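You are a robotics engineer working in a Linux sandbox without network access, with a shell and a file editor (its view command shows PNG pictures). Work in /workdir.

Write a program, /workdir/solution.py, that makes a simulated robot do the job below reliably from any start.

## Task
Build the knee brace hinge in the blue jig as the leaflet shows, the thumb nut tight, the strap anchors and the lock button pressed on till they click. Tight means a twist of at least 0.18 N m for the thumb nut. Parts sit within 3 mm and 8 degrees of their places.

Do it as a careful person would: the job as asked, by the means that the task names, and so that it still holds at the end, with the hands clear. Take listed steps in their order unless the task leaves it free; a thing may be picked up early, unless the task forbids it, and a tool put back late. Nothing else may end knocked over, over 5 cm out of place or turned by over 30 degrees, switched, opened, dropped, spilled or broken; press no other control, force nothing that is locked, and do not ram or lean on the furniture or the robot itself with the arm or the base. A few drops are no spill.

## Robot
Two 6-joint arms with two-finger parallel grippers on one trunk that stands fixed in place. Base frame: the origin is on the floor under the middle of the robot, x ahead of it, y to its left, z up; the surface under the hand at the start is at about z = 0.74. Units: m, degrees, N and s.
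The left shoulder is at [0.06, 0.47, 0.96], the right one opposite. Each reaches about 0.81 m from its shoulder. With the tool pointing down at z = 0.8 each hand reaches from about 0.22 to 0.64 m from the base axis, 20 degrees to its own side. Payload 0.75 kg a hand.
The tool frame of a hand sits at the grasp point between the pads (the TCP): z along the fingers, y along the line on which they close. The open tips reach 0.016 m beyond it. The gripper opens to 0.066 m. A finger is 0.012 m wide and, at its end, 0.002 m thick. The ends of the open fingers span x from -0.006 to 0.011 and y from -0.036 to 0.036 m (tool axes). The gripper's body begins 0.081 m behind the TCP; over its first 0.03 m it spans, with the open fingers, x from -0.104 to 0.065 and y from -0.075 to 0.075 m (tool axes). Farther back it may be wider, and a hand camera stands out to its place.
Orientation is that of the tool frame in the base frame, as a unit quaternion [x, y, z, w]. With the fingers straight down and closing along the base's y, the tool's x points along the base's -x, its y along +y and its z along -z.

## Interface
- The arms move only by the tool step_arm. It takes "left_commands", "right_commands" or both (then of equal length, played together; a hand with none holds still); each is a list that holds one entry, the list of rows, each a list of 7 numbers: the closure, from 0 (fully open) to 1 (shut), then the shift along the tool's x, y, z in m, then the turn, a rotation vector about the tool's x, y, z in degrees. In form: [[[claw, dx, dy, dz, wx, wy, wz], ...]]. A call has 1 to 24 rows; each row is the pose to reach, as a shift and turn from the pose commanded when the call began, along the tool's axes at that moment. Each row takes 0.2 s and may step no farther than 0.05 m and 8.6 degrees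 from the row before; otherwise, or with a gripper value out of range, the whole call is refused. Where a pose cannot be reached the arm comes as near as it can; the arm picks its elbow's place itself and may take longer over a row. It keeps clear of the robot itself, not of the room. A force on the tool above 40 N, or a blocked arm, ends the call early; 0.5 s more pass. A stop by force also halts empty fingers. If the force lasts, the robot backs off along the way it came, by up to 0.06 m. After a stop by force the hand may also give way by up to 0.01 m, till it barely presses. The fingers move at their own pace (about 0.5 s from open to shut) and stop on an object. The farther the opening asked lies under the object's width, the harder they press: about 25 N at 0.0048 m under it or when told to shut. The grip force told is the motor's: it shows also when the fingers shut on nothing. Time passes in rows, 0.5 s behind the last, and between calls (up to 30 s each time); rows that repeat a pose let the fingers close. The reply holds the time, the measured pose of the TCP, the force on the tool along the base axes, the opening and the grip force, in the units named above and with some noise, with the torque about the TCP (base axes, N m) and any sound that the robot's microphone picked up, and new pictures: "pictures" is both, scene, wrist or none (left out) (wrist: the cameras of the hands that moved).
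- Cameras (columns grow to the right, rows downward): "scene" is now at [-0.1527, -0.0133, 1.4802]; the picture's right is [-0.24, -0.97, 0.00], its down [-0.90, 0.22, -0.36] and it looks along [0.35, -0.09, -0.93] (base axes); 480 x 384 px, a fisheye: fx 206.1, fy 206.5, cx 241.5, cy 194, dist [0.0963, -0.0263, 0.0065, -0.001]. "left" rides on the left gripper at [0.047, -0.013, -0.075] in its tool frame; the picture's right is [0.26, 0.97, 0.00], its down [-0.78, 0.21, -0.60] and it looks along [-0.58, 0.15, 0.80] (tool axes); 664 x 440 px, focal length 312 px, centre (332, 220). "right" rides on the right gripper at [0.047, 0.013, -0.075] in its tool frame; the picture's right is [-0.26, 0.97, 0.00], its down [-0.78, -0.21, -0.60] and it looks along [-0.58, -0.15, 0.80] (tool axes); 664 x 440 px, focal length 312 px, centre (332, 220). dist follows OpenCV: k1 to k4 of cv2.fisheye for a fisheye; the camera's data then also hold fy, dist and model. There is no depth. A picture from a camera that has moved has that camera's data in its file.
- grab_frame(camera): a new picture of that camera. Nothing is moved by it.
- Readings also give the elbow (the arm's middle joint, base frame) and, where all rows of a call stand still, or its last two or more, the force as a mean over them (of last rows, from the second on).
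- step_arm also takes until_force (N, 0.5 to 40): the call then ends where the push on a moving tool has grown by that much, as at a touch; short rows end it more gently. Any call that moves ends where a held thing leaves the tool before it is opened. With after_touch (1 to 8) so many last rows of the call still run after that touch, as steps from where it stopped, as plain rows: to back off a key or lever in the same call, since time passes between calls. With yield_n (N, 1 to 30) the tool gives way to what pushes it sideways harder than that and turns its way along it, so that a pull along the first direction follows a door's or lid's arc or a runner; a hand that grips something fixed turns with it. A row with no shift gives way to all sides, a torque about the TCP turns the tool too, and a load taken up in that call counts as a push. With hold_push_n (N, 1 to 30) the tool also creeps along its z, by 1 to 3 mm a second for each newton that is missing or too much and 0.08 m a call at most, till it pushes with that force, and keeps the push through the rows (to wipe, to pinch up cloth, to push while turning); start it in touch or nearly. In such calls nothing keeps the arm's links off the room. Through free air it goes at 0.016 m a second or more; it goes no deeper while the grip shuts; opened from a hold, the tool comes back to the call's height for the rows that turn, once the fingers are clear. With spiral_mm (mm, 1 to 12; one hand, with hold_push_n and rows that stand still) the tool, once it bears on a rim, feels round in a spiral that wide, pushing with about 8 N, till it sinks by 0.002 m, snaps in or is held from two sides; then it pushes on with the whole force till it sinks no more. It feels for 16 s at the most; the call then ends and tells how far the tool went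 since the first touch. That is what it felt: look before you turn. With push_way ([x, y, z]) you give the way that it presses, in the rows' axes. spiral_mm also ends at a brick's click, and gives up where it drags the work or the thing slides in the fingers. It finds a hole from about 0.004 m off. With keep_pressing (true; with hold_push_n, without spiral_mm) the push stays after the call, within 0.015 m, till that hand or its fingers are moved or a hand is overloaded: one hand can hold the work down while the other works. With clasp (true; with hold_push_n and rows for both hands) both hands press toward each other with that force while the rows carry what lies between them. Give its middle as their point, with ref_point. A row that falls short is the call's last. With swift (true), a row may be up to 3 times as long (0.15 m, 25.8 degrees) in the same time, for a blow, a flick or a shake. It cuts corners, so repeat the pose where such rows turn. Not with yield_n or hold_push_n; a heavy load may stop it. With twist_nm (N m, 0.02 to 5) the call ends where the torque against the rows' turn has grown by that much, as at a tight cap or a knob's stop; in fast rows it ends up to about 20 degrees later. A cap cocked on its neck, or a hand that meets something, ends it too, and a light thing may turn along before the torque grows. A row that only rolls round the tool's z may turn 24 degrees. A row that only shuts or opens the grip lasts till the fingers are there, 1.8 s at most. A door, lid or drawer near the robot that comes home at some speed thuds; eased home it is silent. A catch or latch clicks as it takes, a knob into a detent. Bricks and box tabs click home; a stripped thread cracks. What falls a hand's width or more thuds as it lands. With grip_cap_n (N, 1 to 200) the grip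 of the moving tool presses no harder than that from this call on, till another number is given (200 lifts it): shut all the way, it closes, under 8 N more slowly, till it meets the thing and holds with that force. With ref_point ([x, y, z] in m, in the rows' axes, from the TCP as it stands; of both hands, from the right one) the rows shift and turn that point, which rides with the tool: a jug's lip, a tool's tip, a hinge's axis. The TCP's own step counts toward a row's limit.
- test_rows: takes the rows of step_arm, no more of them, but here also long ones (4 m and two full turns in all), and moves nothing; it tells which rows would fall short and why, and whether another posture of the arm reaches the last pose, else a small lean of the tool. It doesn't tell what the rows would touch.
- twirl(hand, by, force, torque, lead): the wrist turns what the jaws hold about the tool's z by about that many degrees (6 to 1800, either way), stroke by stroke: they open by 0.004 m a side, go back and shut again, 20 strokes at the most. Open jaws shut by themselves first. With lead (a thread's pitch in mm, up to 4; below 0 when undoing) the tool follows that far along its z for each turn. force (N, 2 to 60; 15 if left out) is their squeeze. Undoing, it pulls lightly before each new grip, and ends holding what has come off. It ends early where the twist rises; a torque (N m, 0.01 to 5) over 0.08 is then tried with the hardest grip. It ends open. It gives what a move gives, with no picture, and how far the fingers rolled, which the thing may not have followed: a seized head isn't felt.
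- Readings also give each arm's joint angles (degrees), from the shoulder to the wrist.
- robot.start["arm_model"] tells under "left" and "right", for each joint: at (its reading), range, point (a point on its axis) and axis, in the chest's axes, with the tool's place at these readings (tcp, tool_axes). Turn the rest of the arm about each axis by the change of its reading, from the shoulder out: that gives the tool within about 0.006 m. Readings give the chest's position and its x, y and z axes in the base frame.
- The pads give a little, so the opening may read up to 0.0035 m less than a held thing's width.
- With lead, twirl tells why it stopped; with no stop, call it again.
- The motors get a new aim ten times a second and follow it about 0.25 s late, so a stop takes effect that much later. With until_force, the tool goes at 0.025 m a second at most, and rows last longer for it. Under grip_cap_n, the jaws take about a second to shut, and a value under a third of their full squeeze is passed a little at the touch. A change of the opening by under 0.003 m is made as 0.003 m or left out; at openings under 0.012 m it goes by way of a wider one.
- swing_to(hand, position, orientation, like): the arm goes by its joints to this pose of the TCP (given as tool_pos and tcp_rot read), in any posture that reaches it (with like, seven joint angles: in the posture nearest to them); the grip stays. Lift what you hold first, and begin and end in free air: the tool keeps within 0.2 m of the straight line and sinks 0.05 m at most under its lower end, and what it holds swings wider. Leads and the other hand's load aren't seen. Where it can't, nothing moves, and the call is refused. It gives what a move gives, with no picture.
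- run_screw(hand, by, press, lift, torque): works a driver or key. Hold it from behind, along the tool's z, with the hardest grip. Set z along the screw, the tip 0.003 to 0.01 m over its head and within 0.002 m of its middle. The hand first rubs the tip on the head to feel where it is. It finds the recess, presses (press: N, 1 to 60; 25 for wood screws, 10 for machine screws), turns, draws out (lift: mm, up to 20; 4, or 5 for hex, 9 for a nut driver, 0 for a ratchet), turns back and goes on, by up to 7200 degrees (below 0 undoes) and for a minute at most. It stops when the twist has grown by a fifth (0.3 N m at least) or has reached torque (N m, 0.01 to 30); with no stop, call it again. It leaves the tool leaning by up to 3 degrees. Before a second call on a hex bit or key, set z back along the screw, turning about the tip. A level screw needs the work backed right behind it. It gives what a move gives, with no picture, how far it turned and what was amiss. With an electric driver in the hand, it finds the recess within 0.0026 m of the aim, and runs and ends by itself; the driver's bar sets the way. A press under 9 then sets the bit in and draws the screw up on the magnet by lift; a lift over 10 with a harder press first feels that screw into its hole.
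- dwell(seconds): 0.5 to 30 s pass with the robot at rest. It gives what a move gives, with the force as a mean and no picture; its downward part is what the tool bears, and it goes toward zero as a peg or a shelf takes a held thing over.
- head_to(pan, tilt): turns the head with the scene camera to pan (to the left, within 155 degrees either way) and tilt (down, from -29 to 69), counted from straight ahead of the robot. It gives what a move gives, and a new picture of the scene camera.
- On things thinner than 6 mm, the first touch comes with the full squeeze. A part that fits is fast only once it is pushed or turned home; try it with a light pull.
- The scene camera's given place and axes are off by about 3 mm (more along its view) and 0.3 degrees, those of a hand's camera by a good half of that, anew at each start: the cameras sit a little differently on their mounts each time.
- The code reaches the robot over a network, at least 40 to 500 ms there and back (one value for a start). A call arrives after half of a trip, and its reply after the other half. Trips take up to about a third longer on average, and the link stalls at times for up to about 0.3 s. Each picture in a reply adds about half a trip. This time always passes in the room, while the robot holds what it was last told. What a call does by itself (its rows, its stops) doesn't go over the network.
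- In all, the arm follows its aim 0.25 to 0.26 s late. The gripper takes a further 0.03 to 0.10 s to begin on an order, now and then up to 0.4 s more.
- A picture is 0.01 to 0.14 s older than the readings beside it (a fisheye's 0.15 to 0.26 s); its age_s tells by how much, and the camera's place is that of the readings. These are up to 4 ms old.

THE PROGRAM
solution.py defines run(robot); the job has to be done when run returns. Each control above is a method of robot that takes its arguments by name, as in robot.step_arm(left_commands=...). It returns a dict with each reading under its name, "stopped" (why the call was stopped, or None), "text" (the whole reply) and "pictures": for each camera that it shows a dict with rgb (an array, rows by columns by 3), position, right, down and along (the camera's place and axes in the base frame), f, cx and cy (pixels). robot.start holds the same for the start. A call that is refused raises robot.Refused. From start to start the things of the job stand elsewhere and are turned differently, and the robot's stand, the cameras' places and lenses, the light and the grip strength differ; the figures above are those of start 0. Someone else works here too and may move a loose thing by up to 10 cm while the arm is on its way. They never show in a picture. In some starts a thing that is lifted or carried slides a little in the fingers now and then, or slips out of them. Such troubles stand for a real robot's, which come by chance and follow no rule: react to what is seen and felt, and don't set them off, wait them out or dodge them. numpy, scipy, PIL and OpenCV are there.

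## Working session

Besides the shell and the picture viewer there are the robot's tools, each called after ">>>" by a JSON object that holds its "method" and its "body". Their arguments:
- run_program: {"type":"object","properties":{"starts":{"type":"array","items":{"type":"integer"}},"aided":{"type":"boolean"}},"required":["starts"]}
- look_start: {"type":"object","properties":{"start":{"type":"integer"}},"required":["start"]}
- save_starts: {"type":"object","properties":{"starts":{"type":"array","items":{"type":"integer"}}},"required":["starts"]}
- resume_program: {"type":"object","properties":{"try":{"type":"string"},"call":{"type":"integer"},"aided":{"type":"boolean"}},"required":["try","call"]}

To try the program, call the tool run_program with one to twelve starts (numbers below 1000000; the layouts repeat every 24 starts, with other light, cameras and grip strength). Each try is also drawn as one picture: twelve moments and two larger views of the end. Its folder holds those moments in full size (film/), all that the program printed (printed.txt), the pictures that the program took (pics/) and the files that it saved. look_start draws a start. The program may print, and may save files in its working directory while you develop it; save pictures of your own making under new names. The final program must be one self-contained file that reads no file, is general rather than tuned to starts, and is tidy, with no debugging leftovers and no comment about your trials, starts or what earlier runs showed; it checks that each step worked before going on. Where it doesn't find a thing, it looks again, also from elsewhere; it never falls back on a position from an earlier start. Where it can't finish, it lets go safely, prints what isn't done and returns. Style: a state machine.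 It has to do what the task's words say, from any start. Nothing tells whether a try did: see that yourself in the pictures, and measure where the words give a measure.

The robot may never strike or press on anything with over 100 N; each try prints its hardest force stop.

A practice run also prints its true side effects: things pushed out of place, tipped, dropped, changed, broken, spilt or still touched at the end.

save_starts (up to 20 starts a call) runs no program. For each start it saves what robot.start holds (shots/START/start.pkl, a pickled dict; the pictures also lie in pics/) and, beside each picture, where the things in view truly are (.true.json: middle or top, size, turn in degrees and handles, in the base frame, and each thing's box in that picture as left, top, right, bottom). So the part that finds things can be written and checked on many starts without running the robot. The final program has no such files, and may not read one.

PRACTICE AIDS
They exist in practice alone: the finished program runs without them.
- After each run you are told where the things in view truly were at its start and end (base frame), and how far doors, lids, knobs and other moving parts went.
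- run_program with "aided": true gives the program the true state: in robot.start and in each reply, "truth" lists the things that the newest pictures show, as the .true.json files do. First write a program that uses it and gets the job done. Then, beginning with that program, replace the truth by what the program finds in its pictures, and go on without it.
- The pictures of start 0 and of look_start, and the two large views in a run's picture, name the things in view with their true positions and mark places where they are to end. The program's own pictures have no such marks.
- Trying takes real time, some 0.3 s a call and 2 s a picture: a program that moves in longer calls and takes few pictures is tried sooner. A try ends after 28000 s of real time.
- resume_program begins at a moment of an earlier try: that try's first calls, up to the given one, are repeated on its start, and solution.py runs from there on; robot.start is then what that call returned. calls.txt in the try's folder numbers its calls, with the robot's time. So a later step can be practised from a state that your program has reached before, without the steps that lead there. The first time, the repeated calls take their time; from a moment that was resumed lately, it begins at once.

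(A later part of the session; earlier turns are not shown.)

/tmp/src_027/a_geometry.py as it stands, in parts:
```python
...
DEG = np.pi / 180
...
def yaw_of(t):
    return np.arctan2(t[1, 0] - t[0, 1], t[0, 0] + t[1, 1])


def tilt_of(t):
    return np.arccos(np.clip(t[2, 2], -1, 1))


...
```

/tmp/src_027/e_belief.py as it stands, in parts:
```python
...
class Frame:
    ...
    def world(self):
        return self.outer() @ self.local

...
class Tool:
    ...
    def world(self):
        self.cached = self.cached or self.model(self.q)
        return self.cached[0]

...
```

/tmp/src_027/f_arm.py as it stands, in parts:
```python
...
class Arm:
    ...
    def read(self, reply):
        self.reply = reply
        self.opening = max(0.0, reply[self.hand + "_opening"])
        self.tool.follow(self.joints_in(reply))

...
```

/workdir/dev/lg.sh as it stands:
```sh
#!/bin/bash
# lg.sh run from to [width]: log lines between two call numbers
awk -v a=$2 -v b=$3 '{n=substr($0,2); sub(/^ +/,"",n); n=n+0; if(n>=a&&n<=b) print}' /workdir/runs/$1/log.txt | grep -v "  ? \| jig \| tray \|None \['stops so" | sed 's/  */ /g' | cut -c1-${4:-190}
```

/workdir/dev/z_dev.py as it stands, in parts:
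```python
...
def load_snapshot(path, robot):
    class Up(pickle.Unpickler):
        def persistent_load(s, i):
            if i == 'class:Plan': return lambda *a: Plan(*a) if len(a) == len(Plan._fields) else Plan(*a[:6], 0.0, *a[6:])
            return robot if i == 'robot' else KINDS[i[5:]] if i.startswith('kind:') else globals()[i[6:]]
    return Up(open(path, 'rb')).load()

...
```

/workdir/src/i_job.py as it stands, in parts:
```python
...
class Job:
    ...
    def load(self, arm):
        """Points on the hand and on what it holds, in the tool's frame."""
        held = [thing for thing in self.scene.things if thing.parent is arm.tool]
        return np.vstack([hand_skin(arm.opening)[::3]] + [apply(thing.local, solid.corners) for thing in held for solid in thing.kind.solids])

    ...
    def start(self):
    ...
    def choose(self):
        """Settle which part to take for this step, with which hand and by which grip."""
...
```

```bash
cd /workdir; cat src/f_arm.py src/g_scene.py
```

```text
# ---------------------------------------------------------------- moving soft arms

# The last stretch down to a goal: its height, and how much it slants.
GLIDE, SLANT = 9.6 * MM, 0.17


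class Interrupted(Exception):
    """A move was stopped, or what the hand held has left the fingers."""


class Slack:
    """Learns how far from its command each joint comes to rest: sag under weight, and friction against its way."""

    # Per joint, in degrees: sag, sag per N m more than the usual load, friction, friction per N m more.
    USUAL = np.array([[0, 0, 0.22, 0], [1.4, 0.15, 0.78, 0.07], [0.5, 0.15, 0.46, 0.05],
                      [0, 1.1, 0.14, 0], [0.07, 0.4, 0.1, 0], [0, 0, 0.27, 0]]) * DEG
    DOUBT = np.array([[0.03, 0, 0.06, 0], [0.15, 0.04, 0.1, 0.02], [0.2, 0.2, 0.1, 0.08],
                      [0.08, 0.6, 0.05, 0], [0.1, 0.5, 0.06, 0.1], [0.08, 0, 0.08, 0]]) * DEG
    LOAD = np.array([0, 8.5, 3.8, 0, 0, 0])

    def __init__(self, hand):
        self.hand = hand
        self.values = self.USUAL.ravel()
        self.cov = np.diag(np.r_[self.DOUBT.ravel() ** 2, np.diag(spread(0.5 * MM, 0.1 * DEG))])

    def terms(self, q, way):
        load = weight_torques(self.hand, q) - self.LOAD
        return (np.eye(6)[:, :, None] * np.c_[np.ones(6), load, -way, -way * load]).reshape(6, 24)

    def command(self, q, way):
        """The pose to command so that the joints, each going its way (1, -1, or 0 for staying), rest at q."""
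        return forward(self.hand, q - self.terms(q, way) @ self.values)[0]

    def doubt_command(self, cov):
        self.cov[24:, 24:] += cov

    def learn(self, command, q, way, moved):
        """Learn from where the joints have come to rest. Gives the pose that they show to be commanded."""
        slopes = forward(self.hand, q)[1]
        rows = np.c_[slopes @ self.terms(q, way), np.eye(6)]
        unexplained = np.where(moved, 0.04 * DEG, 1.0 * DEG)
        noise = spread(0.7 * MM, 0.12 * DEG) + slopes * unexplained ** 2 @ slopes.T
        miss = gap(self.command(q, way), command)
        self.doubt_command(spread(0.06 * MM, 0.01 * DEG))
        if miss @ np.linalg.solve(rows @ self.cov @ rows.T + noise, miss) > 40:
            LOG(f"    heal {self.hand} {(miss / ([MM] * 3 + [DEG] * 3)).round(1)}")
            self.doubt_command(np.outer(miss, miss) + spread(1 * MM, 0.1 * DEG))
        gain = self.cov @ rows.T @ np.linalg.inv(rows @ self.cov @ rows.T + noise)
        self.cov = self.cov - gain @ rows @ self.cov
        self.values = self.values + gain[:24] @ miss
        return nudge(command, gain[24:] @ miss)


class Arm:
    WORTH_MOVING = np.array([0.02, 0.04, 0.08, 0.12, 0.1, 0.25]) * DEG
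    SOFTNESS = np.array([0.3, 0.15, 0.15, 1.1, 0.4, 1.1])

    def __init__(self, robot, belief, hand):
        self.robot, self.hand = robot, hand
        self.tool = Tool(belief, hand, self.joints_in(robot.start))
        self.camera = Frame(belief, self.tool, camera_mount(hand), spread(1.2 * MM, 0.15 * DEG))
        self.slack = Slack(hand)
        self.command = None
        self.closure = 0.0
        self.held_width = 0.0
        self.opening = robot.start[hand + "_opening"]
        self.reply = robot.start
        self.whites = []

    def joints_in(self, reply):
        tool = pose(reply[self.hand + "_tool_pos"], Rotation.from_quat(reply[self.hand + "_tcp_rot"]).as_matrix())
        return joints_for(self.hand, tool)

    def read(self, reply):
        self.reply = reply
        self.opening = max(0.0, reply[self.hand + "_opening"])
        self.tool.follow(self.joints_in(reply))

    def shot(self, picture=None):
        picture = picture or self.robot.grab_frame(camera=self.hand)["pictures"][self.hand]
        self.whites.append(table_white(picture["rgb"]))
        usual = np.median(self.whites, 0)
        return Shot(picture, usual * np.clip(self.whites[-1].mean() / usual.mean(), 0.9, 1.1))

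    def fingers(self):
        return [(FINGERS[side], pose([0, side * self.opening / 2, 0])) for side in (1, -1)]

    def swing(self, tool):
        """Go by the joints through free air, which also makes the commanded pose and the wrist's posture known."""
        q = self.tool.joints(tool)
        self.command = self.slack.command(q, np.sign(q - self.tool.q))
        self.read(self.robot.swing_to(hand=self.hand, position=self.command[:3, 3].tolist(),
                                      orientation=Rotation.from_matrix(self.command[:3, :3]).as_quat().tolist(),
                                      like=np.insert((q - JOINT_ZERO) / DEG, 2, 0).round(1).tolist()))

    def flipped(self):
        return self.reply[self.hand + "_joint angles"][5] < 5

    def holds(self):
        return self.opening > self.held_width - 5.5 * MM

    def heard(self, *sounds):
        return any(sound in self.reply["text"].lower() for sound in sounds)

    def send(self, commands, **options):
        """Command these poses row by row."""
        rows, before = [], self.command
        for command in commands:
            step = gap(command, before)
            count = int(max(norm(step[:3]) / 0.045, norm(step[3:]) / (8.4 * DEG))) + 1
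            rows += [nudge(before, step * (k + 1) / count) for k in range(count)]
            before = command
        for first in range(0, len(rows), 24):
            steps = [both_halves(self.command[:3, :3].T) @ gap(command, self.command) for command in rows[first:first + 24]]
            table = [[self.closure, *step[:3].round(4).tolist(), *(step[3:] / DEG).round(2).tolist()] for step in steps]
            reply = self.robot.step_arm(**{self.hand + "_commands": [table]}, **options)
            self.command = self.command @ pose(table[-1][1:4], turn(np.multiply(table[-1][4:], DEG)))
            self.read(reply)
            if reply["stopped"]:
                self.command = forward(self.hand, self.tool.q)[0]
                self.slack.doubt_command(spread(5 * MM, 0.7 * DEG))
            if reply["stopped"] or not self.holds():
                raise Interrupted(self)

    def follow(self, path, free=True, fingers_first=False, **options):
        """Pass through these joint angles, a row each, taking up each joint's friction before it is to move."""
        start = self.tool.q
        way, turned, commands = np.zeros(6), start.copy(), [self.command] * fingers_first
        path = [start, *path, path[-1]]
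        for k, q in enumerate(path):
            ahead = path[min(k + 2, len(path) - 1)] - turned
            way = np.where(np.abs(ahead) > self.WORTH_MOVING, np.sign(ahead), way)
            turned = np.where(way * (q - turned) > 0, q, turned)
            commands.append(self.slack.command(turned, way))
        self.send(commands, **options)
        if free:
            moved = (way != 0) & (np.abs(path[-1] - path[max(0, len(path) - 6)]) > 2 * self.WORTH_MOVING)
            self.command = self.slack.learn(self.command, self.tool.q, way, moved)

    def line(self, *legs):
        """Joint angles along straight ways, each given as (goal, length of a row), easing in and out."""
        start, path = self.tool.world(), []
        for goal, pace in legs:
            step = gap(goal, start)
            path += [self.tool.joints(nudge(start, step * share)) for share in eased(max(norm(step[:3]), 0.2 * norm(step[3:])) / pace)]
            start = goal
        return path

    def slide(self, goal, pace=0.012, free=True):
        self.follow(self.line((goal, pace)), free)

    def swivel(self, goal, centre, angle, **options):
        """Swivel the hand by angle about the upright through centre so as to end at goal."""
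        start = gap(self.tool.world(), swivelled(goal, centre, -angle))
        shares = np.linspace(0, 1, int(abs(angle) / (7.6 * DEG)) + 2)[1:]
        self.follow([self.tool.joints(nudge(swivelled(goal, centre, (share - 1) * angle), start * (1 - share))) for share in shares], **options)

    def twist(self, centre):
        """The torque on the hand about the upright through centre."""
        arm = self.tool.world()[:3, 3] - centre
        return self.reply[self.hand + "_ft_torque"][2] + np.cross(arm, self.reply[self.hand + "_force"])[2]

    def inlet(self, goal, depth):
        """Two level ways along which the hand can close in on goal, and then sink by depth, with no joint having to turn back."""
        q = self.tool.joints(goal)
        slopes = forward(self.hand, q)[1]
        rates, levers = np.linalg.pinv(slopes, 0.003)[:, :3], np.linalg.norm(slopes[:2], axis=0)

        def turning_back(ways):
            glides = (DOWN + SLANT * np.array([[1, 1], [0, 0], [2, 0], [0, 2], [2, 2]]) @ ways) * GLIDE
            moves = np.vstack([glides] + [DOWN * depth] * 3) @ rates.T
            return (np.clip(-np.sign(moves[0]) * moves, 0, 2 * Slack.USUAL[:, 2]) @ levers).sum()

        return min((rot_z(-SIDE[self.hand] * q[0]).T[:2] * np.array(signs)[:, None] for signs in SIGNS), key=turning_back)

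    def hover(self, goal, depth):
        """Come to rest on the slanting way down to goal, with every joint's friction taken up. Gives the inlet."""
        ways = self.inlet(goal, depth)
        back = -(DOWN + SLANT * ways.sum(0)) * GLIDE
        self.follow(self.line((shifted(goal, 2.2 * back), 0.013), (shifted(goal, back), 0.005)))
        return ways

    def lacking(self, goal, point):
        return apply(goal, point) - apply(self.tool.world(), point)

    def glide(self, goal, point, ways):
        """From a hover, creep until a point of the hand is at its place at goal. Tells how far beside it that ends."""
        for _ in range(5):
            lack = self.lacking(goal, point)
            if lack[2] > -0.9 * MM:
                break
            down = min(-lack[2], 5 * MM)
            level = np.clip(ways @ lack * (0.95 * down / -lack[2]) ** 0.7 * 0.85, 0, 2.5 * SLANT * down) @ ways
            self.creep(down, way=level + DOWN * creep_length(creep_rows(down)))
            LOG("glide", arm=self, goal=goal, point=point)
        return norm(self.lacking(goal, point)[:2])

    def sink(self, goal, point):
        """Lower a point of the hand gently to its height at goal, or until it is held up."""
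        stalls = 0
        while -self.lacking(goal, point)[2] > 1 * MM and stalls < 2:
            before = -self.lacking(goal, point)[2]
            self.creep(before)
            LOG(f"sink {before / MM:.1f}", arm=self, goal=goal, point=point)
            stalls += -self.lacking(goal, point)[2] > 0.7 * before

    def travel(self, goal, rise):
        """Go by the joints. rise tells for a pose on the way how much higher the hand has to pass."""
        start, end = self.tool.q, self.tool.joints(goal)
        rows = max(norm(goal[:3, 3] - self.tool.world()[:3, 3]) / 0.026, np.abs(end - start).max() / (5 * DEG))
        path = np.array([start + share * (end - start) for share in [0, *eased(rows)]])
        models = [self.tool.model(q) for q in path]
        rises = np.array([max(0.0, rise(tool)) for tool, _ in models])
        order = np.arange(len(path))
        rises = (rises - 0.012 * np.abs(order - order[:, None])).max(1)
        lifts = np.outer(rises / [slopes[2, 1] for _, slopes in models], [0, 1, 0, 0, 0, 0])
        up, down = (np.linspace(0, 1, int(rises[k] / 0.012 + 0.7), endpoint=False)[:, None] * lifts[k] for k in (0, -1))
        self.follow([*(start + up), *(path + lifts), *(end + down[::-1]), end])

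    def rise(self, height, pace=0.012):
        goal = raised(self.tool.world(), height)
        for _ in range(3):
            self.slide(goal, pace)
            if self.lacking(goal, np.zeros(3))[2] < 6 * MM:
                break

    def creep(self, distance, force=3, way=DOWN):
        """Push along a way for about that far. Unlike a move to a pose, this adds no scatter."""
        rows, before = creep_rows(distance), forward(self.hand, self.tool.q)[0]
        way = gap(forward(self.hand, self.tool.joints(shifted(self.tool.world(), way / norm(way) * 5 * MM)))[0], before)[:3]
        way /= norm(way)
        self.send([self.command] * rows, hold_push_n=force, push_way=(way @ self.command[:3, :3]).round(3).tolist())
        gone, free = gap(forward(self.hand, self.tool.q)[0], before)[:3] @ way, creep_length(rows) * max(1, force / 15)
        self.command = shifted(self.command, way * min(free, gone + (1.3 * force - 1) * MM))
        doubt = np.r_[way, 0, 0, 0] * (0.3 * MM + 0.6 * np.clip(free - gone, 0, force * MM))
        self.slack.doubt_command(np.outer(doubt, doubt))

    def giving_way(self):
        """The way in which to push so that the soft joints press straight down."""
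        slopes = forward(self.hand, self.tool.q)[1][:3]
        return slopes * self.SOFTNESS @ slopes.T @ DOWN

    def open_on_the_way(self, opening):
        self.closure = float(np.clip(1 - opening / FULL_OPENING, 0, 1))
        self.held_width = 0.0

    def grip(self, opening, **options):
        self.open_on_the_way(opening)
        self.send([self.command] * 2, **options)


def creep_rows(distance):
    return int(np.clip(distance / (3.2 * MM) + 0.85, 1, 24))


def creep_length(rows):
    """How far a push of so many rows goes through free air."""
    return max(1.6, 3.2 * rows - 1.8) * MM


def eased(rows):
    shares = np.linspace(0, 1, int(rows) + 2)[1:]
    return shares ** 2 * (3 - 2 * shares)


# ---------------------------------------------------------------- keeping track of the table by sight

def level(shift, yaw):
    """Covariance for a thing that lies flat."""
    return spread(shift, 0.05 * DEG, yaw, 0.15 * MM)


LOOSE = level(4 * MM, 8 * DEG)
PATTERNS = {name: Pattern(kind.solids) for name, kind in KINDS.items() if kind.grips}


class Scene:
    def __init__(self, robot):
        self.belief = Belief()
        self.arms = {hand: Arm(robot, self.belief, hand) for hand in HANDS}
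        self.things = []
        self.jig = self.tray = None

    def add(self, name, parent, local, cov, play):
        self.things.append(Thing(self.belief, name, parent, local, cov, play))
        return self.things[-1]

    def calibrate(self, arm, shot):
        """Find how the camera sits on its mount from the outline of the fingers."""
        solids = [Solid(apply(place, solid.corners) / MM, solid.colour, solid.seen) for finger, place in arm.fingers() for solid in finger]
        wall = [([prism("table", oblong(3000, 3000), 500, 510, seen=False)], np.eye(4))]
        place, cov = self.belief.expect(arm.camera, arm.tool)
        fit = fit_thing(shot, solids, place, 2 * cov, wall)
        if fit.support > 0.35:
            self.belief.absorb(arm.camera, arm.tool, fit)
        return fit.support > 0.35

    def fit(self, arm, shot, solids, start, prior, thing=None, steady=False):
        """Fit solids in a shot amid all else. With steady, what stands on the table moves along with them."""
        view = inverse(arm.camera.world())
        hands = [(solids, view @ other.tool.world() @ place) for other in self.arms.values()
                 for solids, place in other.fingers() + [(PALM, np.eye(4))] * (other is not arm)]
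        rest = [other for other in self.things if other is not thing and not other.lost]
        hands += [(other.kind.solids, view @ other.world()) for other in rest if isinstance(other.parent, Tool)]
        standing = [(other.kind.solids, view @ other.world()) for other in rest if not isinstance(other.parent, Tool)]
        standing.append((TABLE, view @ pose([0.69, 0, TABLE_Z])))
        if not steady:
            return fit_thing(shot, solids, start, prior, hands + standing)
        back = inverse(view @ thing.world())
        return fit_thing(shot, solids, start, prior, hands, [(other, back @ place) for other, place in standing])

    def see_fixture(self, arm, shot, fixture):
        """Take the camera's pose from the jig or the tray."""
        place, cov = self.belief.expect(arm.camera, fixture)
        corners = apply(place, fixture.kind.solids[0].corners)
        if (shot.inside(shot.project(corners)) & (corners[:, 2] > 0.02)).sum() < 4:
            return False
        turning = both_halves(np.eye(3)) @ lever(place[:3, 3])
        prior = 2 * cov + turning @ spread(0.7 * MM, 0.3 * DEG) @ turning.T
        fits = [self.fit(arm, shot, fixture.kind.solids, place, prior, fixture, True)]
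        draws = np.random.default_rng(0).multivariate_normal(np.zeros(6), cov + turning @ spread(1 * MM, 0.5 * DEG) @ turning.T, 6)
        for draw in draws:
            if fits[-1].support > 0.6 or not fits[0].count or fits[0].support > 0.45 and np.trace(cov[3:, 3:]) < DEG ** 2:
                break
            fits.append(self.fit(arm, shot, fixture.kind.solids, nudge(place, draw), prior + cov, fixture, True))
        fit = max(fits, key=lambda f: f.support)
        LOG(f"  {arm.hand} {fixture.name} {fit.support:.2f} n{fit.count:.0f} tries {len(fits)}", shot, arm, fixture, fit)
        if fit.support < 0.42 or fit.count < 25:
            return False
        if self.belief.surprise(arm.camera, fixture, fit) > 25:
            arm.tool.forget(0.0)
        self.belief.absorb(arm.camera, fixture, fit)
        return True

    def see(self, arm, shot, thing, least=0.5):
        """Update a part's pose. Tells whether it is about where it was believed to be."""
        place, cov = self.belief.expect(arm.camera, thing)
        axes = both_halves(arm.camera.world()[:3, :3].T @ thing.outer()[:3, :3])
        play = axes @ thing.play @ axes.T
        fit = self.fit(arm, shot, thing.kind.solids, place, 2 * cov + 0.02 * play, thing)
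        if fit.support < 0.75:
            wide = self.fit(arm, shot, thing.kind.solids, place, 2 * cov + play, thing)
            fit = wide if wide.count > 1.1 * fit.count and wide.support > fit.support else fit
        if thing.name == "hub" and thing.parent is None:
            fit = self.best_turn(arm, shot, thing.kind, fit, 2 * cov + play, thing)
        LOG(f"  {arm.hand} {thing.name} {fit.support:.2f} n{fit.count:.0f}", shot, arm, thing, fit)
        if fit.support < least or fit.count < 8:
            return False
        if self.belief.surprise(arm.camera, thing, fit) > 20:
            thing.loosen(thing.play + np.diag([0, 0, 0, 0, 0, yaw_of(inverse(place) @ fit.place) ** 2]))
        self.belief.absorb(arm.camera, thing, fit)
        return True

    def best_turn(self, arm, shot, kind, fit, prior, thing=None):
        """A thing that is nearly round may fit better when turned."""
        turned = [self.fit(arm, shot, kind.solids, fit.place @ yawed(angle * DEG), prior, thing) for angle in range(18, 360, 18)]
        best = max(turned, key=lambda other: other.support)
        return best if best.support > fit.support + 0.02 else fit

    def photograph(self, arm):
        shot = arm.shot()
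        shot.anchored = any([self.see_fixture(arm, shot, fixture) for fixture in (self.jig, self.tray)])
        return shot

    def look(self, arm, *things):
        shot = self.photograph(arm)
        return [self.see(arm, shot, thing) for thing in things]

    def hidden(self, arm, shot):
        """For every second pixel, whether the camera's own fingers are in the way."""
        mask = np.zeros(shot.image[::2, ::2].shape[:2], np.uint8)
        fingers = [(solids, inverse(arm.camera.local) @ place) for solids, place in arm.fingers()]
        for piece in Sketch(shot, fingers).pieces:
            fill_hull(mask, piece[3] / 2, 1)
        return grown(mask, 3) > 0

    def discover(self, arm, shot, names, floor):
        """Parts of these names that stand in plain view on free ground up to floor high, as (name, fit), best first."""
        camera, hidden = arm.camera.world(), self.hidden(arm, shot)
        view = inverse(camera)
        places, relief = grid((0.3, 0.9), (-0.64, 0.64), 0.004, TABLE_Z), Relief(self.standing())
        places[:, 2] = relief.heights(places, 0)
        seen = apply(view, places)
        places = places[shot.inside(shot.project(seen)) & (seen[:, 2] > 0.03) & (np.linalg.norm(seen, axis=1) < 0.5)]
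        places = places[relief.heights(places, 5) < np.minimum(places[:, 2], TABLE_Z + floor) + MM]
        prior = both_halves(view[:3, :3]) @ spread(5 * MM, 0.7 * DEG, 8 * DEG, 1.5 * MM) @ both_halves(camera[:3, :3])
        found = []
        for name in names:
            kind = KINDS[name]
            for score, place in spot(shot, camera, hidden, PATTERNS[name], places, np.arange(0, kind.period or 1, 12) * DEG):
                fit = self.fit(arm, shot, kind.solids, view @ place, prior)
                if name == "hub" and fit.support > 0.5:
                    fit = self.best_turn(arm, shot, kind, fit, prior)
                outline = shot.project(apply(fit.place, np.vstack([solid.corners for solid in kind.solids])))
                cells = np.clip(outline / 2, 0, np.array(hidden.shape[::-1]) - 1).astype(int)
                plain = np.mean(shot.inside(outline) & ~hidden[cells[:, 1], cells[:, 0]])
                LOG(f"  ? {name} {place[:2, 3].round(3)} score {score:.2f} support {fit.support:.2f} n{fit.count:.0f} plain {plain:.2f}")
                if fit.support > 0.6 and plain > (0.7 if fit.support > 0.9 else 0.8):
                    found.append((fit.support + 0.3 * score, name, fit))
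        return [(name, fit) for _, name, fit in sorted(found, key=lambda entry: -entry[0])]

    def take_stock(self, arm, shot, wanted, floor=0.0):
        """Add to the known things those of the wanted names (a list, with repeats) that this shot shows."""
        wanted = list(wanted)
        for thing in self.things:
            if thing.lost and thing.name in wanted and self.see(arm, shot, thing, 0.65):
                thing.lost = False
                wanted.remove(thing.name)
        for name, fit in self.discover(arm, shot, set(wanted), floor):
            place = arm.camera.world() @ fit.place
            ground = Relief(self.standing()).heights(place[None, :3, 3], 4)[0]
            if name in wanted and ground < TABLE_Z + floor + MM:
                wanted.remove(name)
                thing = self.add(name, None, pose([*place[:2, 3], ground], rot_z(yaw_of(place))), level(0.02, 10 * DEG), LOOSE)
                self.belief.absorb(arm.camera, thing, fit)
                LOG(f"  + {name} {thing.world()[:3, 3].round(3)} {yaw_of(thing.world()) / DEG:.0f}", shot, arm, thing, fit)

    def standing(self, *but):
        return [thing for thing in self.things if not (thing.lost or thing in but or isinstance(thing.parent, Tool))]


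def grid(xs, ys, step, z):
    return np.array([(x, y, z) for x in np.arange(*xs, step) for y in np.arange(*ys, step)])
```

```bash
cd /workdir; cat /tmp/t9.py; cat dev/rp.py; cat dev/build.py; ls runs/027_start14/snap | tail; ls runs/027_start17/snap | tail
```

```text
exec(open('/workdir/dev/rp.py').read().split("if __name__")[0])
os.chdir('/tmp/rp')
for f in snaps('026_start9')[-8:]:
    if 'choose' in f:
        job,st,n=load_snapshot(f,None); t0=time.time(); nxt=job.choose(); print(f,nxt.__name__,time.time()-t0,job.plan.cost,job.plan.deeper,job.plan.drop,job.plan.arm.hand,job.part.world()[:3,3])
"""offline replay helpers"""
exec(open('/workdir/dev/lib.py').read())
exec(open('/workdir/dev/z_dev.py').read().replace("def run(robot)","def dev_run(robot)"))
def rundir(r): return glob.glob(f'/workdir/runs/{r}*')[0]
def calls_of(r):
    d=rundir(r); C=pickle.load(open(d+'/calls.pkl','rb')); pics=[f for f in sorted(glob.glob(d+'/pics/*.png'),key=lambda f:int(os.path.basename(f).split('_')[0])) if not os.path.basename(f).startswith('000')]
    need=[p for n,name,kw,rep in C for p in rep['pictures'].values()]
    for p,f in zip(need,pics[len(pics)-len(need):] if C[0][0]>1 else pics): p['file']=f
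    return C
def withrgb(rep):
    rep=dict(rep); rep['pictures']={c:dict(p,rgb=cv2.imread(p['file'])[...,::-1].copy()) for c,p in rep['pictures'].items()}; return rep
class Replay:
    class Refused(Exception): pass
    def __init__(s,r,after=0):
        s.C=[c for c in calls_of(r) if c[0]>after]; s.start=None
    def __getattr__(s,name):
        def call(**kw):
            while s.C:
                n,nm,k,rep=s.C.pop(0)
                if nm==name and k.keys()==kw.keys() and k.get('camera')==kw.get('camera'): DEV['n']=n-1; return withrgb(rep)
            raise StopIteration
        return call
def snaps(r): return sorted(glob.glob(rundir(r)+'/snap/*.pkl'),key=os.path.getmtime)
def replay(r,snap,stop=99,out='/tmp/rp'):
    """snap: file name prefix such as 003_survey"""
    os.makedirs(out,exist_ok=True); f=[f for f in snaps(r) if os.path.basename(f).startswith(snap)][0]; os.chdir(out)
    rob=Recorder(Replay(r,int(os.path.basename(f).split('_')[0]))); job,state,DEV['n']=load_snapshot(f,rob); DEV.update(stop=stop,out=None,calls=[])
    try: job.run(getattr(job,state))
    except StopIteration: pass
    flush_overlay(); return job
if __name__=='__main__':
    os.system('rm -rf /tmp/rp'); replay(sys.argv[1],sys.argv[2],int(sys.argv[3]) if len(sys.argv)>3 else 99); print(open('/tmp/rp/log.txt').read())
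"""build.py [final | key=value ...]"""
import sys,glob,re
src=''.join(open(f).read() for f in sorted(glob.glob('/workdir/src/[a-y]_*.py')))
if sys.argv[1:]==['final']:
    src=re.sub(r'(?m)^\s*LOG\(.*\n','',src); assert 'LOG' not in src
else:
    cfg={k:(int(v) if v.lstrip('-').isdigit() else v) for k,v in (a.split('=') for a in sys.argv[1:])}
    src+=open('/workdir/dev/z_dev.py').read()+f'\nCONFIG = {cfg!r}\n'
    if 'extra' in cfg: src+=open(cfg['extra']).read()
compile(src,'solution.py','exec'); open('/workdir/solution.py','w').write(src); print(len(src.splitlines()),'lines')
269_next_step.pkl
269_pick.pkl
281_place.pkl
282_recover.pkl
284_search.pkl
287_choose.pkl
287_search.pkl
328_give_up.pkl
328_withdraw.pkl
329_report.pkl
117_check.pkl
119_choose.pkl
119_next_step.pkl
119_pick.pkl
121_search.pkl
123_choose.pkl
123_search.pkl
164_give_up.pkl
164_withdraw.pkl
165_report.pkl
```

```bash
cd /workdir; mkdir -p /tmp/rp; cat > /tmp/u1.py <<'E'
exec(open('/workdir/dev/rp.py').read().split("if __name__")[0])
os.chdir('/tmp/rp')
for f in ['/workdir/runs/027_start14/snap/287_choose.pkl','/workdir/runs/027_start17/snap/123_choose.pkl']:
    job,st,n=load_snapshot(f,None)
    print(f, job.step)
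    for t in job.scene.things:
        w=t.world(); print('  ',t.name,w[:3,3].round(3),round(yaw_of(w)/DEG),round(tilt_of(w)/DEG,1),'lost' if t.lost else '', t.parent.name if hasattr(t.parent,'name') else t.parent)
    t0=time.time(); print(job.choose().__name__, time.time()-t0)
E
python3 /tmp/u1.py; dev/lg.sh 027_start14 269 290 200 | head -90
```

```text
/workdir/runs/027_start14/snap/287_choose.pkl Step(name='calf bar', on=5, x=0, y=0, z=38, gate=30, within=0.55, short=1.2, askew=2, fall=8, home=0)
   jig [0.591 0.009 0.74 ] 0 0.0  None
   tray [0.427 0.009 0.74 ] -6 0.0  None
   washer [0.591 0.011 0.768] -41 0.1  hub
   washer [0.591 0.01  0.775] -40 0.1  hub
   washer [ 0.397 -0.008  0.758] -6 0.0  tray
   plate [ 0.403 -0.189  0.758] -6 0.0  tray
   green pin [ 0.391 -0.069  0.748] -6 0.0  tray
   red pin [ 0.387 -0.11   0.748] -6 0.0  tray
   thigh bar [0.591 0.011 0.771] 0 0.4  hub
   calf bar [0.427 0.261 0.758] -6 0.0 lost None
   cuff [ 0.591 -0.166  0.766] -1 0.3  jig
   anchor [ 0.55  -0.394  0.74 ] 17 0.0  None
   anchor [ 0.552 -0.339  0.74 ] -12 0.0  None
   nut [ 0.636 -0.275  0.74 ] 29 0.0  None
   button [ 0.704 -0.35   0.74 ] 12 0.0  None
   cuff [0.592 0.205 0.759] 0 0.5  jig
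   anchor [0.583 0.324 0.74 ] -7 0.0  None
   pad [0.59  0.009 0.752] -16 0.1  jig
   anchor [0.643 0.46  0.74 ] 12 0.0  None
   cuff [0.591 0.114 0.759] 0 0.8  jig
   hub [0.591 0.01  0.762] -1 0.5  jig
   cuff [ 0.59  -0.086  0.766] -1 0.9  jig
   calf bar [0.518 0.074 0.74 ] -24 0.0  None
search 28.598090887069702
/workdir/runs/027_start17/snap/123_choose.pkl Step(name='pad', on=None, x=0, y=0, z=12.2, gate=16.3, within=0.9, short=0, askew=2, fall=11, home=0)
   jig [0.595 0.01  0.74 ] 0 0.0  None
   tray [0.456 0.016 0.74 ] 0 0.0  None
   washer [ 0.485 -0.064  0.758] 0 0.0  tray
   washer [ 0.485 -0.004  0.758] 0 0.0  tray
   washer [ 0.428 -0.004  0.758] 0 0.0  tray
   plate [ 0.452 -0.184  0.758] 0 0.0  tray
   green pin [ 0.428 -0.065  0.748] 0 0.0  tray
   red pin [ 0.428 -0.107  0.748] 0 0.0  tray
   thigh bar [0.484 0.061 0.758] 0 0.0  tray
   calf bar [0.428 0.266 0.758] 0 0.0  tray
   cuff [ 0.596 -0.165  0.766] 0 0.4  jig
   anchor [ 0.593 -0.311  0.74 ] 35 0.0  None
   anchor [ 0.601 -0.411  0.74 ] 12 0.0  None
   nut [ 0.698 -0.294  0.74 ] 1 0.0  None
   button [ 0.698 -0.377  0.74 ] 152 0.0  None
   cuff [0.595 0.204 0.759] 0 0.3  jig
   anchor [0.58  0.321 0.74 ] 6 0.0  None
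   cuff [0.595 0.115 0.759] 0 0.3  jig
   anchor [0.632 0.398 0.74 ] 13 0.0  None
   hub [0.718 0.454 0.74 ] 13 0.0  None
   pad [0.736 0.314 0.74 ] -31 0.0 lost None
   cuff [ 0.596 -0.086  0.766] 0 0.5  jig
   pad [0.802 0.337 0.74 ] 7 0.0  None
search 6.063420295715332
[269 455.8] left washer 0.89 n36 d [ 0.4 0.5 0.4 0. -0.3 0.1] s 1 | seen [591.4 10.5 775.4] true [0.592, 0.011] foot 0.775 yaw -107.0 tilt 0
[269 455.8] left hub 0.85 n69 d [-0.1 -0.1 -0.2 0. -0. 0.2] s 0 | seen [591.4 10.6 762.1] true [0.599, 0.011] foot 0.762 yaw -91.0 tilt 0
[269 455.8] left thigh bar 0.59 n60 d [-0.2 -0.2 0.2 0.1 0.1 0.5] s 2 | seen [590.8 10.9 771.4] true [0.591, 0.115] foot 0.771 yaw -90.0 tilt 0
[269 455.8] sits washer [0.2 0.2 0.3] tilt 0.1 turned 0.0
[269 455.8] == next_step step 8 cpu 23 at 09:22:29
[269 455.8] == choose step 9 cpu 23 at 09:22:29
[269 455.8] plan calf bar right cost 8.4 tilt 43 drop 3.4 relay False width 22 skew 0
[269 455.8] == pick step 9 cpu 24 at 09:22:29
[273 468.6] right calf bar 0.98 n110 d [-0.2 0.3 -0.3 -0. -0. -0. ] s 1 | seen [426.4 261. 757.6] true [0.417, 0.167] foot 0.758 yaw -95.0 tilt 0
[274 471.9] hover: miss [-0.2 2.3 9.9] [ 0.2 -0.3 -0.2] F [-4. 2. 2.] open 34.0
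[275 471.9] right calf bar 0.96 n170 d [ 0.5 0.5 1.4 0.3 0.1 -0.2] s 14 | seen [426.8 261.2 759.3] true [0.417, 0.167] foot 0.758 yaw -95.0 tilt 0
[276 473.8] glide: miss [ 0.7 -0.2 6.6] [ 0.4 -1. -0. ] F [-2. 2. 1.] open 34.0
[277 475.1] glide: miss [ 0. -0.2 1.2] [ 0.4 -0.9 -0. ] F [-2. 2. 1.] open 34.0
[278 476.1] glide: miss [ 0.1 -0.4 0.9] [ 0.4 -0.9 -0.1] F [-1. 2. 2.] open 34.0
[279 477.2] glide: miss [-0. -0.3 -1.6] [ 0.3 -0.8 -0.2] F [-4. 1. 1.] open 34.0
[279 477.2] grasp: miss [-0. -0.3 -1.6] [ 0.3 -0.8 -0.2] F [-4. 1. 1.] open 34.0
[280 478.7] opening 21.0 of 22
[281 480.5] == place step 9 cpu 24 at 09:23:17
[282 483.8] ! step_arm stopped in row 10 (right hand): the held thing left the tool; the commanded pose is now the measured one ['stopped in row 10 (right hand): the held thing left the tool; the comm
[282 483.8] == recover step 9 cpu 24 at 09:23:25
[284 487.1] == search step 9 cpu 24 at 09:23:29
[287 496.5] left calf bar 0.00 n0 d [0. 0. 0. 0. 0. 0.] s 0
[287 496.5] + calf bar [0.518 0.074 0.74 ] -24 d [-0.3 0.4 0.5 -0. 0. 0.2] s 0 | seen [517.3 74.1 740.5] true [0.514, 0.077] foot 0.74 yaw -87.0 tilt 0
[287 496.5] == choose step 9 cpu 27 at 09:23:49
[287 496.5] == search step 9 cpu 60 at 09:24:24
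```

```bash
cd /workdir; ls runs/027_start14 runs/027_start14/film runs/027_start17/film; dev/lg.sh 027_start17 117 125 200 | head -60; ls runs/027_start14/ov | tail -30
```

```text
runs/027_start14:
calls.pkl
calls.txt
film
film.png
log.txt
ov
pics
printed.txt
snap
solution.py

runs/027_start14/film:
00_0s.png
01_29s.png
02_56s.png
03_89s.png
04_113s.png
05_146s.png
06_188s.png
07_234s.png
08_291s.png
09_384s.png
10_477s.png
11_613s.png

runs/027_start17/film:
00_0s.png
01_19s.png
02_42s.png
03_64s.png
04_81s.png
05_101s.png
06_120s.png
07_146s.png
08_174s.png
09_213s.png
10_252s.png
11_290s.png
[117 191.3] == check step 3 cpu 12 at 09:12:46
[119 193.6] right cuff 0.99 n196 d [ 0.7 -0.1 -0.7 0.1 -0.6 0.4] s 5 | seen [ 596. -165.3 765.3] true [0.591, -0.165] foot 0.766 yaw -90.0 tilt 0
[119 193.6] sits cuff [ 0.5 -0. -0.3] tilt 0.4 turned 0.4
[119 193.6] == next_step step 3 cpu 12 at 09:12:51
[119 193.6] == choose step 4 cpu 12 at 09:12:51
[119 193.6] plan pad left cost 9.0 tilt 43 drop 7.0 relay False width 58 skew 0
[119 193.6] == pick step 4 cpu 12 at 09:12:52
[121 198.9] left pad 0.00 n0 d [ 0. 0. 0. -0. 0. 0.] s 0 | seen [735.9 314.2 740. ] true [0.799, 0.337] foot 0.74 yaw -97.0 tilt 0
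[121 198.9] == search step 4 cpu 12 at 09:13:03
[123 203.2] left pad 0.00 n0 d [0. 0. 0. 0. 0. 0.] s 0 | seen [735.7 314.3 740. ] true [0.799, 0.337] foot 0.74 yaw -97.0 tilt 0
[123 203.2] + pad [0.802 0.337 0.74 ] 7 d [ 0.1 0. -0.1 -0. 0.7 -3.4] s 0 | seen [802.2 337.2 739.9] true [0.799, 0.337] foot 0.74 yaw -97.0 tilt 0
[123 203.2] == choose step 4 cpu 12 at 09:13:11
[123 203.2] == search step 4 cpu 18 at 09:13:17
233.jpg
236.jpg
238.jpg
244.jpg
246.jpg
255.jpg
261.jpg
265.jpg
269.jpg
273.jpg
275.jpg
287.jpg
289.jpg
291.jpg
293.jpg
295.jpg
297.jpg
299.jpg
301.jpg
303.jpg
305.jpg
307.jpg
309.jpg
311.jpg
313.jpg
315.jpg
321.jpg
323.jpg
325.jpg
328.jpg
```

View /workdir/runs/027_start14/ov/287.jpg

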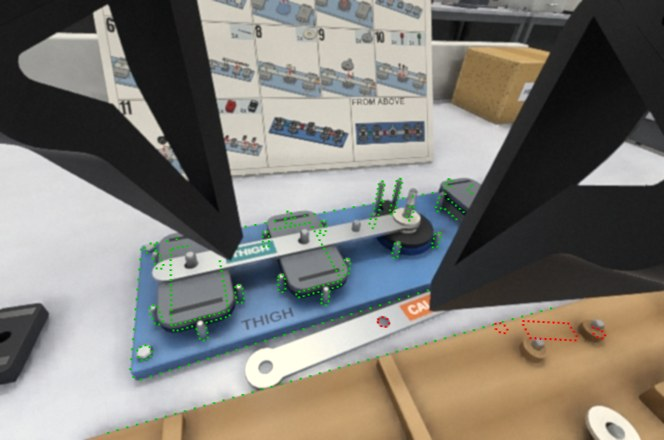

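View /workdir/runs/027_start14/film.png

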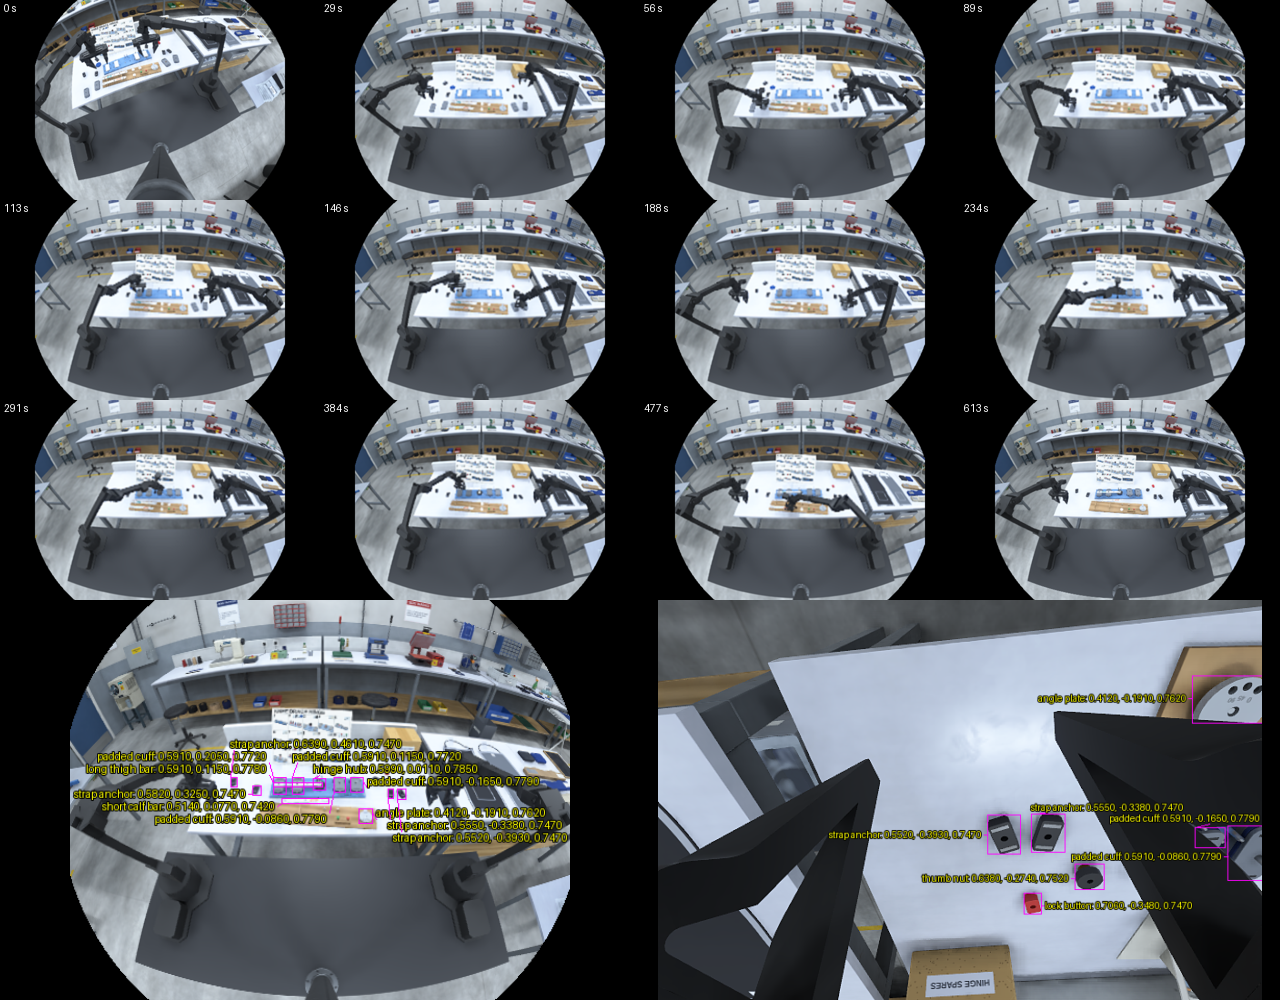

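```bash
cd /workdir; for d in runs/02[4-7]_*; do grep -H -i "left the tool" $d/log.txt 2>/dev/null | cut -c1-140; done; python3 - <<'E'
import pickle
s=pickle.load(open('/workdir/shots/0/start.pkl','rb'))
for j in s['arm_model']['left']['joints'] if 'joints' in s['arm_model']['left'] else s['arm_model']['left'].items(): print(j)
E
for d in runs/02[6-7]_*; do echo $d $(grep -c "== search" $d/log.txt) $(grep "== search" $d/log.txt | awk '{print $1,$6}' | tr '\n' ' '); done
```

```text
runs/024_start1/log.txt:[ 62   92.5]     ! step_arm stopped in row 5 (left hand): the held thing left the tool; the commanded pose is now th
runs/024_start1/log.txt:[416  546.6]     ! step_arm stopped in row 5 (left hand): the held thing left the tool; the commanded pose is now th
runs/024_start2/log.txt:[ 48   84.1]     ! step_arm stopped in row 5 (left hand): the held thing left the tool; the commanded pose is now th
runs/024_start2/log.txt:[142  236.6]     ! step_arm stopped in row 5 (right hand): the held thing left the tool; the commanded pose is now t
runs/024_start4/log.txt:[309  443.0]     ! step_arm stopped in row 5 (left hand): the held thing left the tool; the commanded pose is now th
runs/024_start4/log.txt:[803 1313.2]     ! step_arm stopped in row 24 (left hand): the held thing left the tool; the commanded pose is now t
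runs/026_start7/log.txt:[173  251.9]     ! step_arm stopped in row 5 (left hand): the held thing left the tool; the commanded pose is now th
runs/027_start13/log.txt:[282  423.2]     ! step_arm stopped in row 8 (right hand): the held thing left the tool; the commanded pose is now 
runs/027_start14/log.txt:[282  483.8]     ! step_arm stopped in row 10 (right hand): the held thing left the tool; the commanded pose is now
runs/027_start15/log.txt:[161  295.8]     ! step_arm stopped in row 5 (left hand): the held thing left the tool; the commanded pose is now t
runs/027_start7/log.txt:[118  191.2]     ! step_arm stopped in row 10 (right hand): the held thing left the tool; the commanded pose is now 
('at', [51.09, 12.69, 0.0, 73.02, 0.02, 95.54, 50.81])
('range', [[-175.0, 175.0], [-104.0, 70.0], [0.0, 0.0], [2.0, 178.0], [-175.0, 175.0], [-105.0, 126.0], [-175.0, 175.0]])
('point', [[0.06, 0.47, -0.0481], [0.06, 0.47, 0.0], [0.06, 0.47, 0.0], [0.1379, 0.3735, 0.2796], [0.2632, 0.2183, 0.2946], [0.3258, 0.1408, 0.3021], [0.3243, 0.1425, 0.1974]])
('axis', [[0.0, 0.0, -1.0], [0.7781, 0.6282, 0.0], [0.0, 0.0, 0.0], [0.7781, 0.6282, 0.0], [-0.6264, 0.7759, -0.0749], [0.7781, 0.6281, -0.0004], [0.014, -0.0167, 0.9998]])
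('slides', [False, False, False, False, False, False, False])
('tcp', [0.3231, 0.1441, 0.1024])
('tool_axes', [[-0.9999, 0.004, 0.0133], [0.0042, 0.9999, 0.0166], [-0.0132, 0.0167, -0.9998]])
runs/026_start0 0
runs/026_start1 1 [715 15
runs/026_start2 0
runs/026_start3 1 [ step
runs/026_start4 1 [147 5
runs/026_start5 1 [ step
runs/026_start6 0
runs/026_start7 2 [175 5 [383 6
runs/026_start8 1 [547 14
runs/026_start9 2 [378 10 [381 10
runs/027_start10 0
runs/027_start11 1 [611 15
runs/027_start12 1 [395 14
runs/027_start13 1 [284 9
runs/027_start14 2 [284 9 [287 9
runs/027_start15 2 [ step [163 5
runs/027_start16 1 [ step
runs/027_start17 2 [121 4 [123 4
runs/027_start18 0
runs/027_start19 1 [431 14
runs/027_start7 2 [ step [120 3
runs/027_start9 1 [829 15
```

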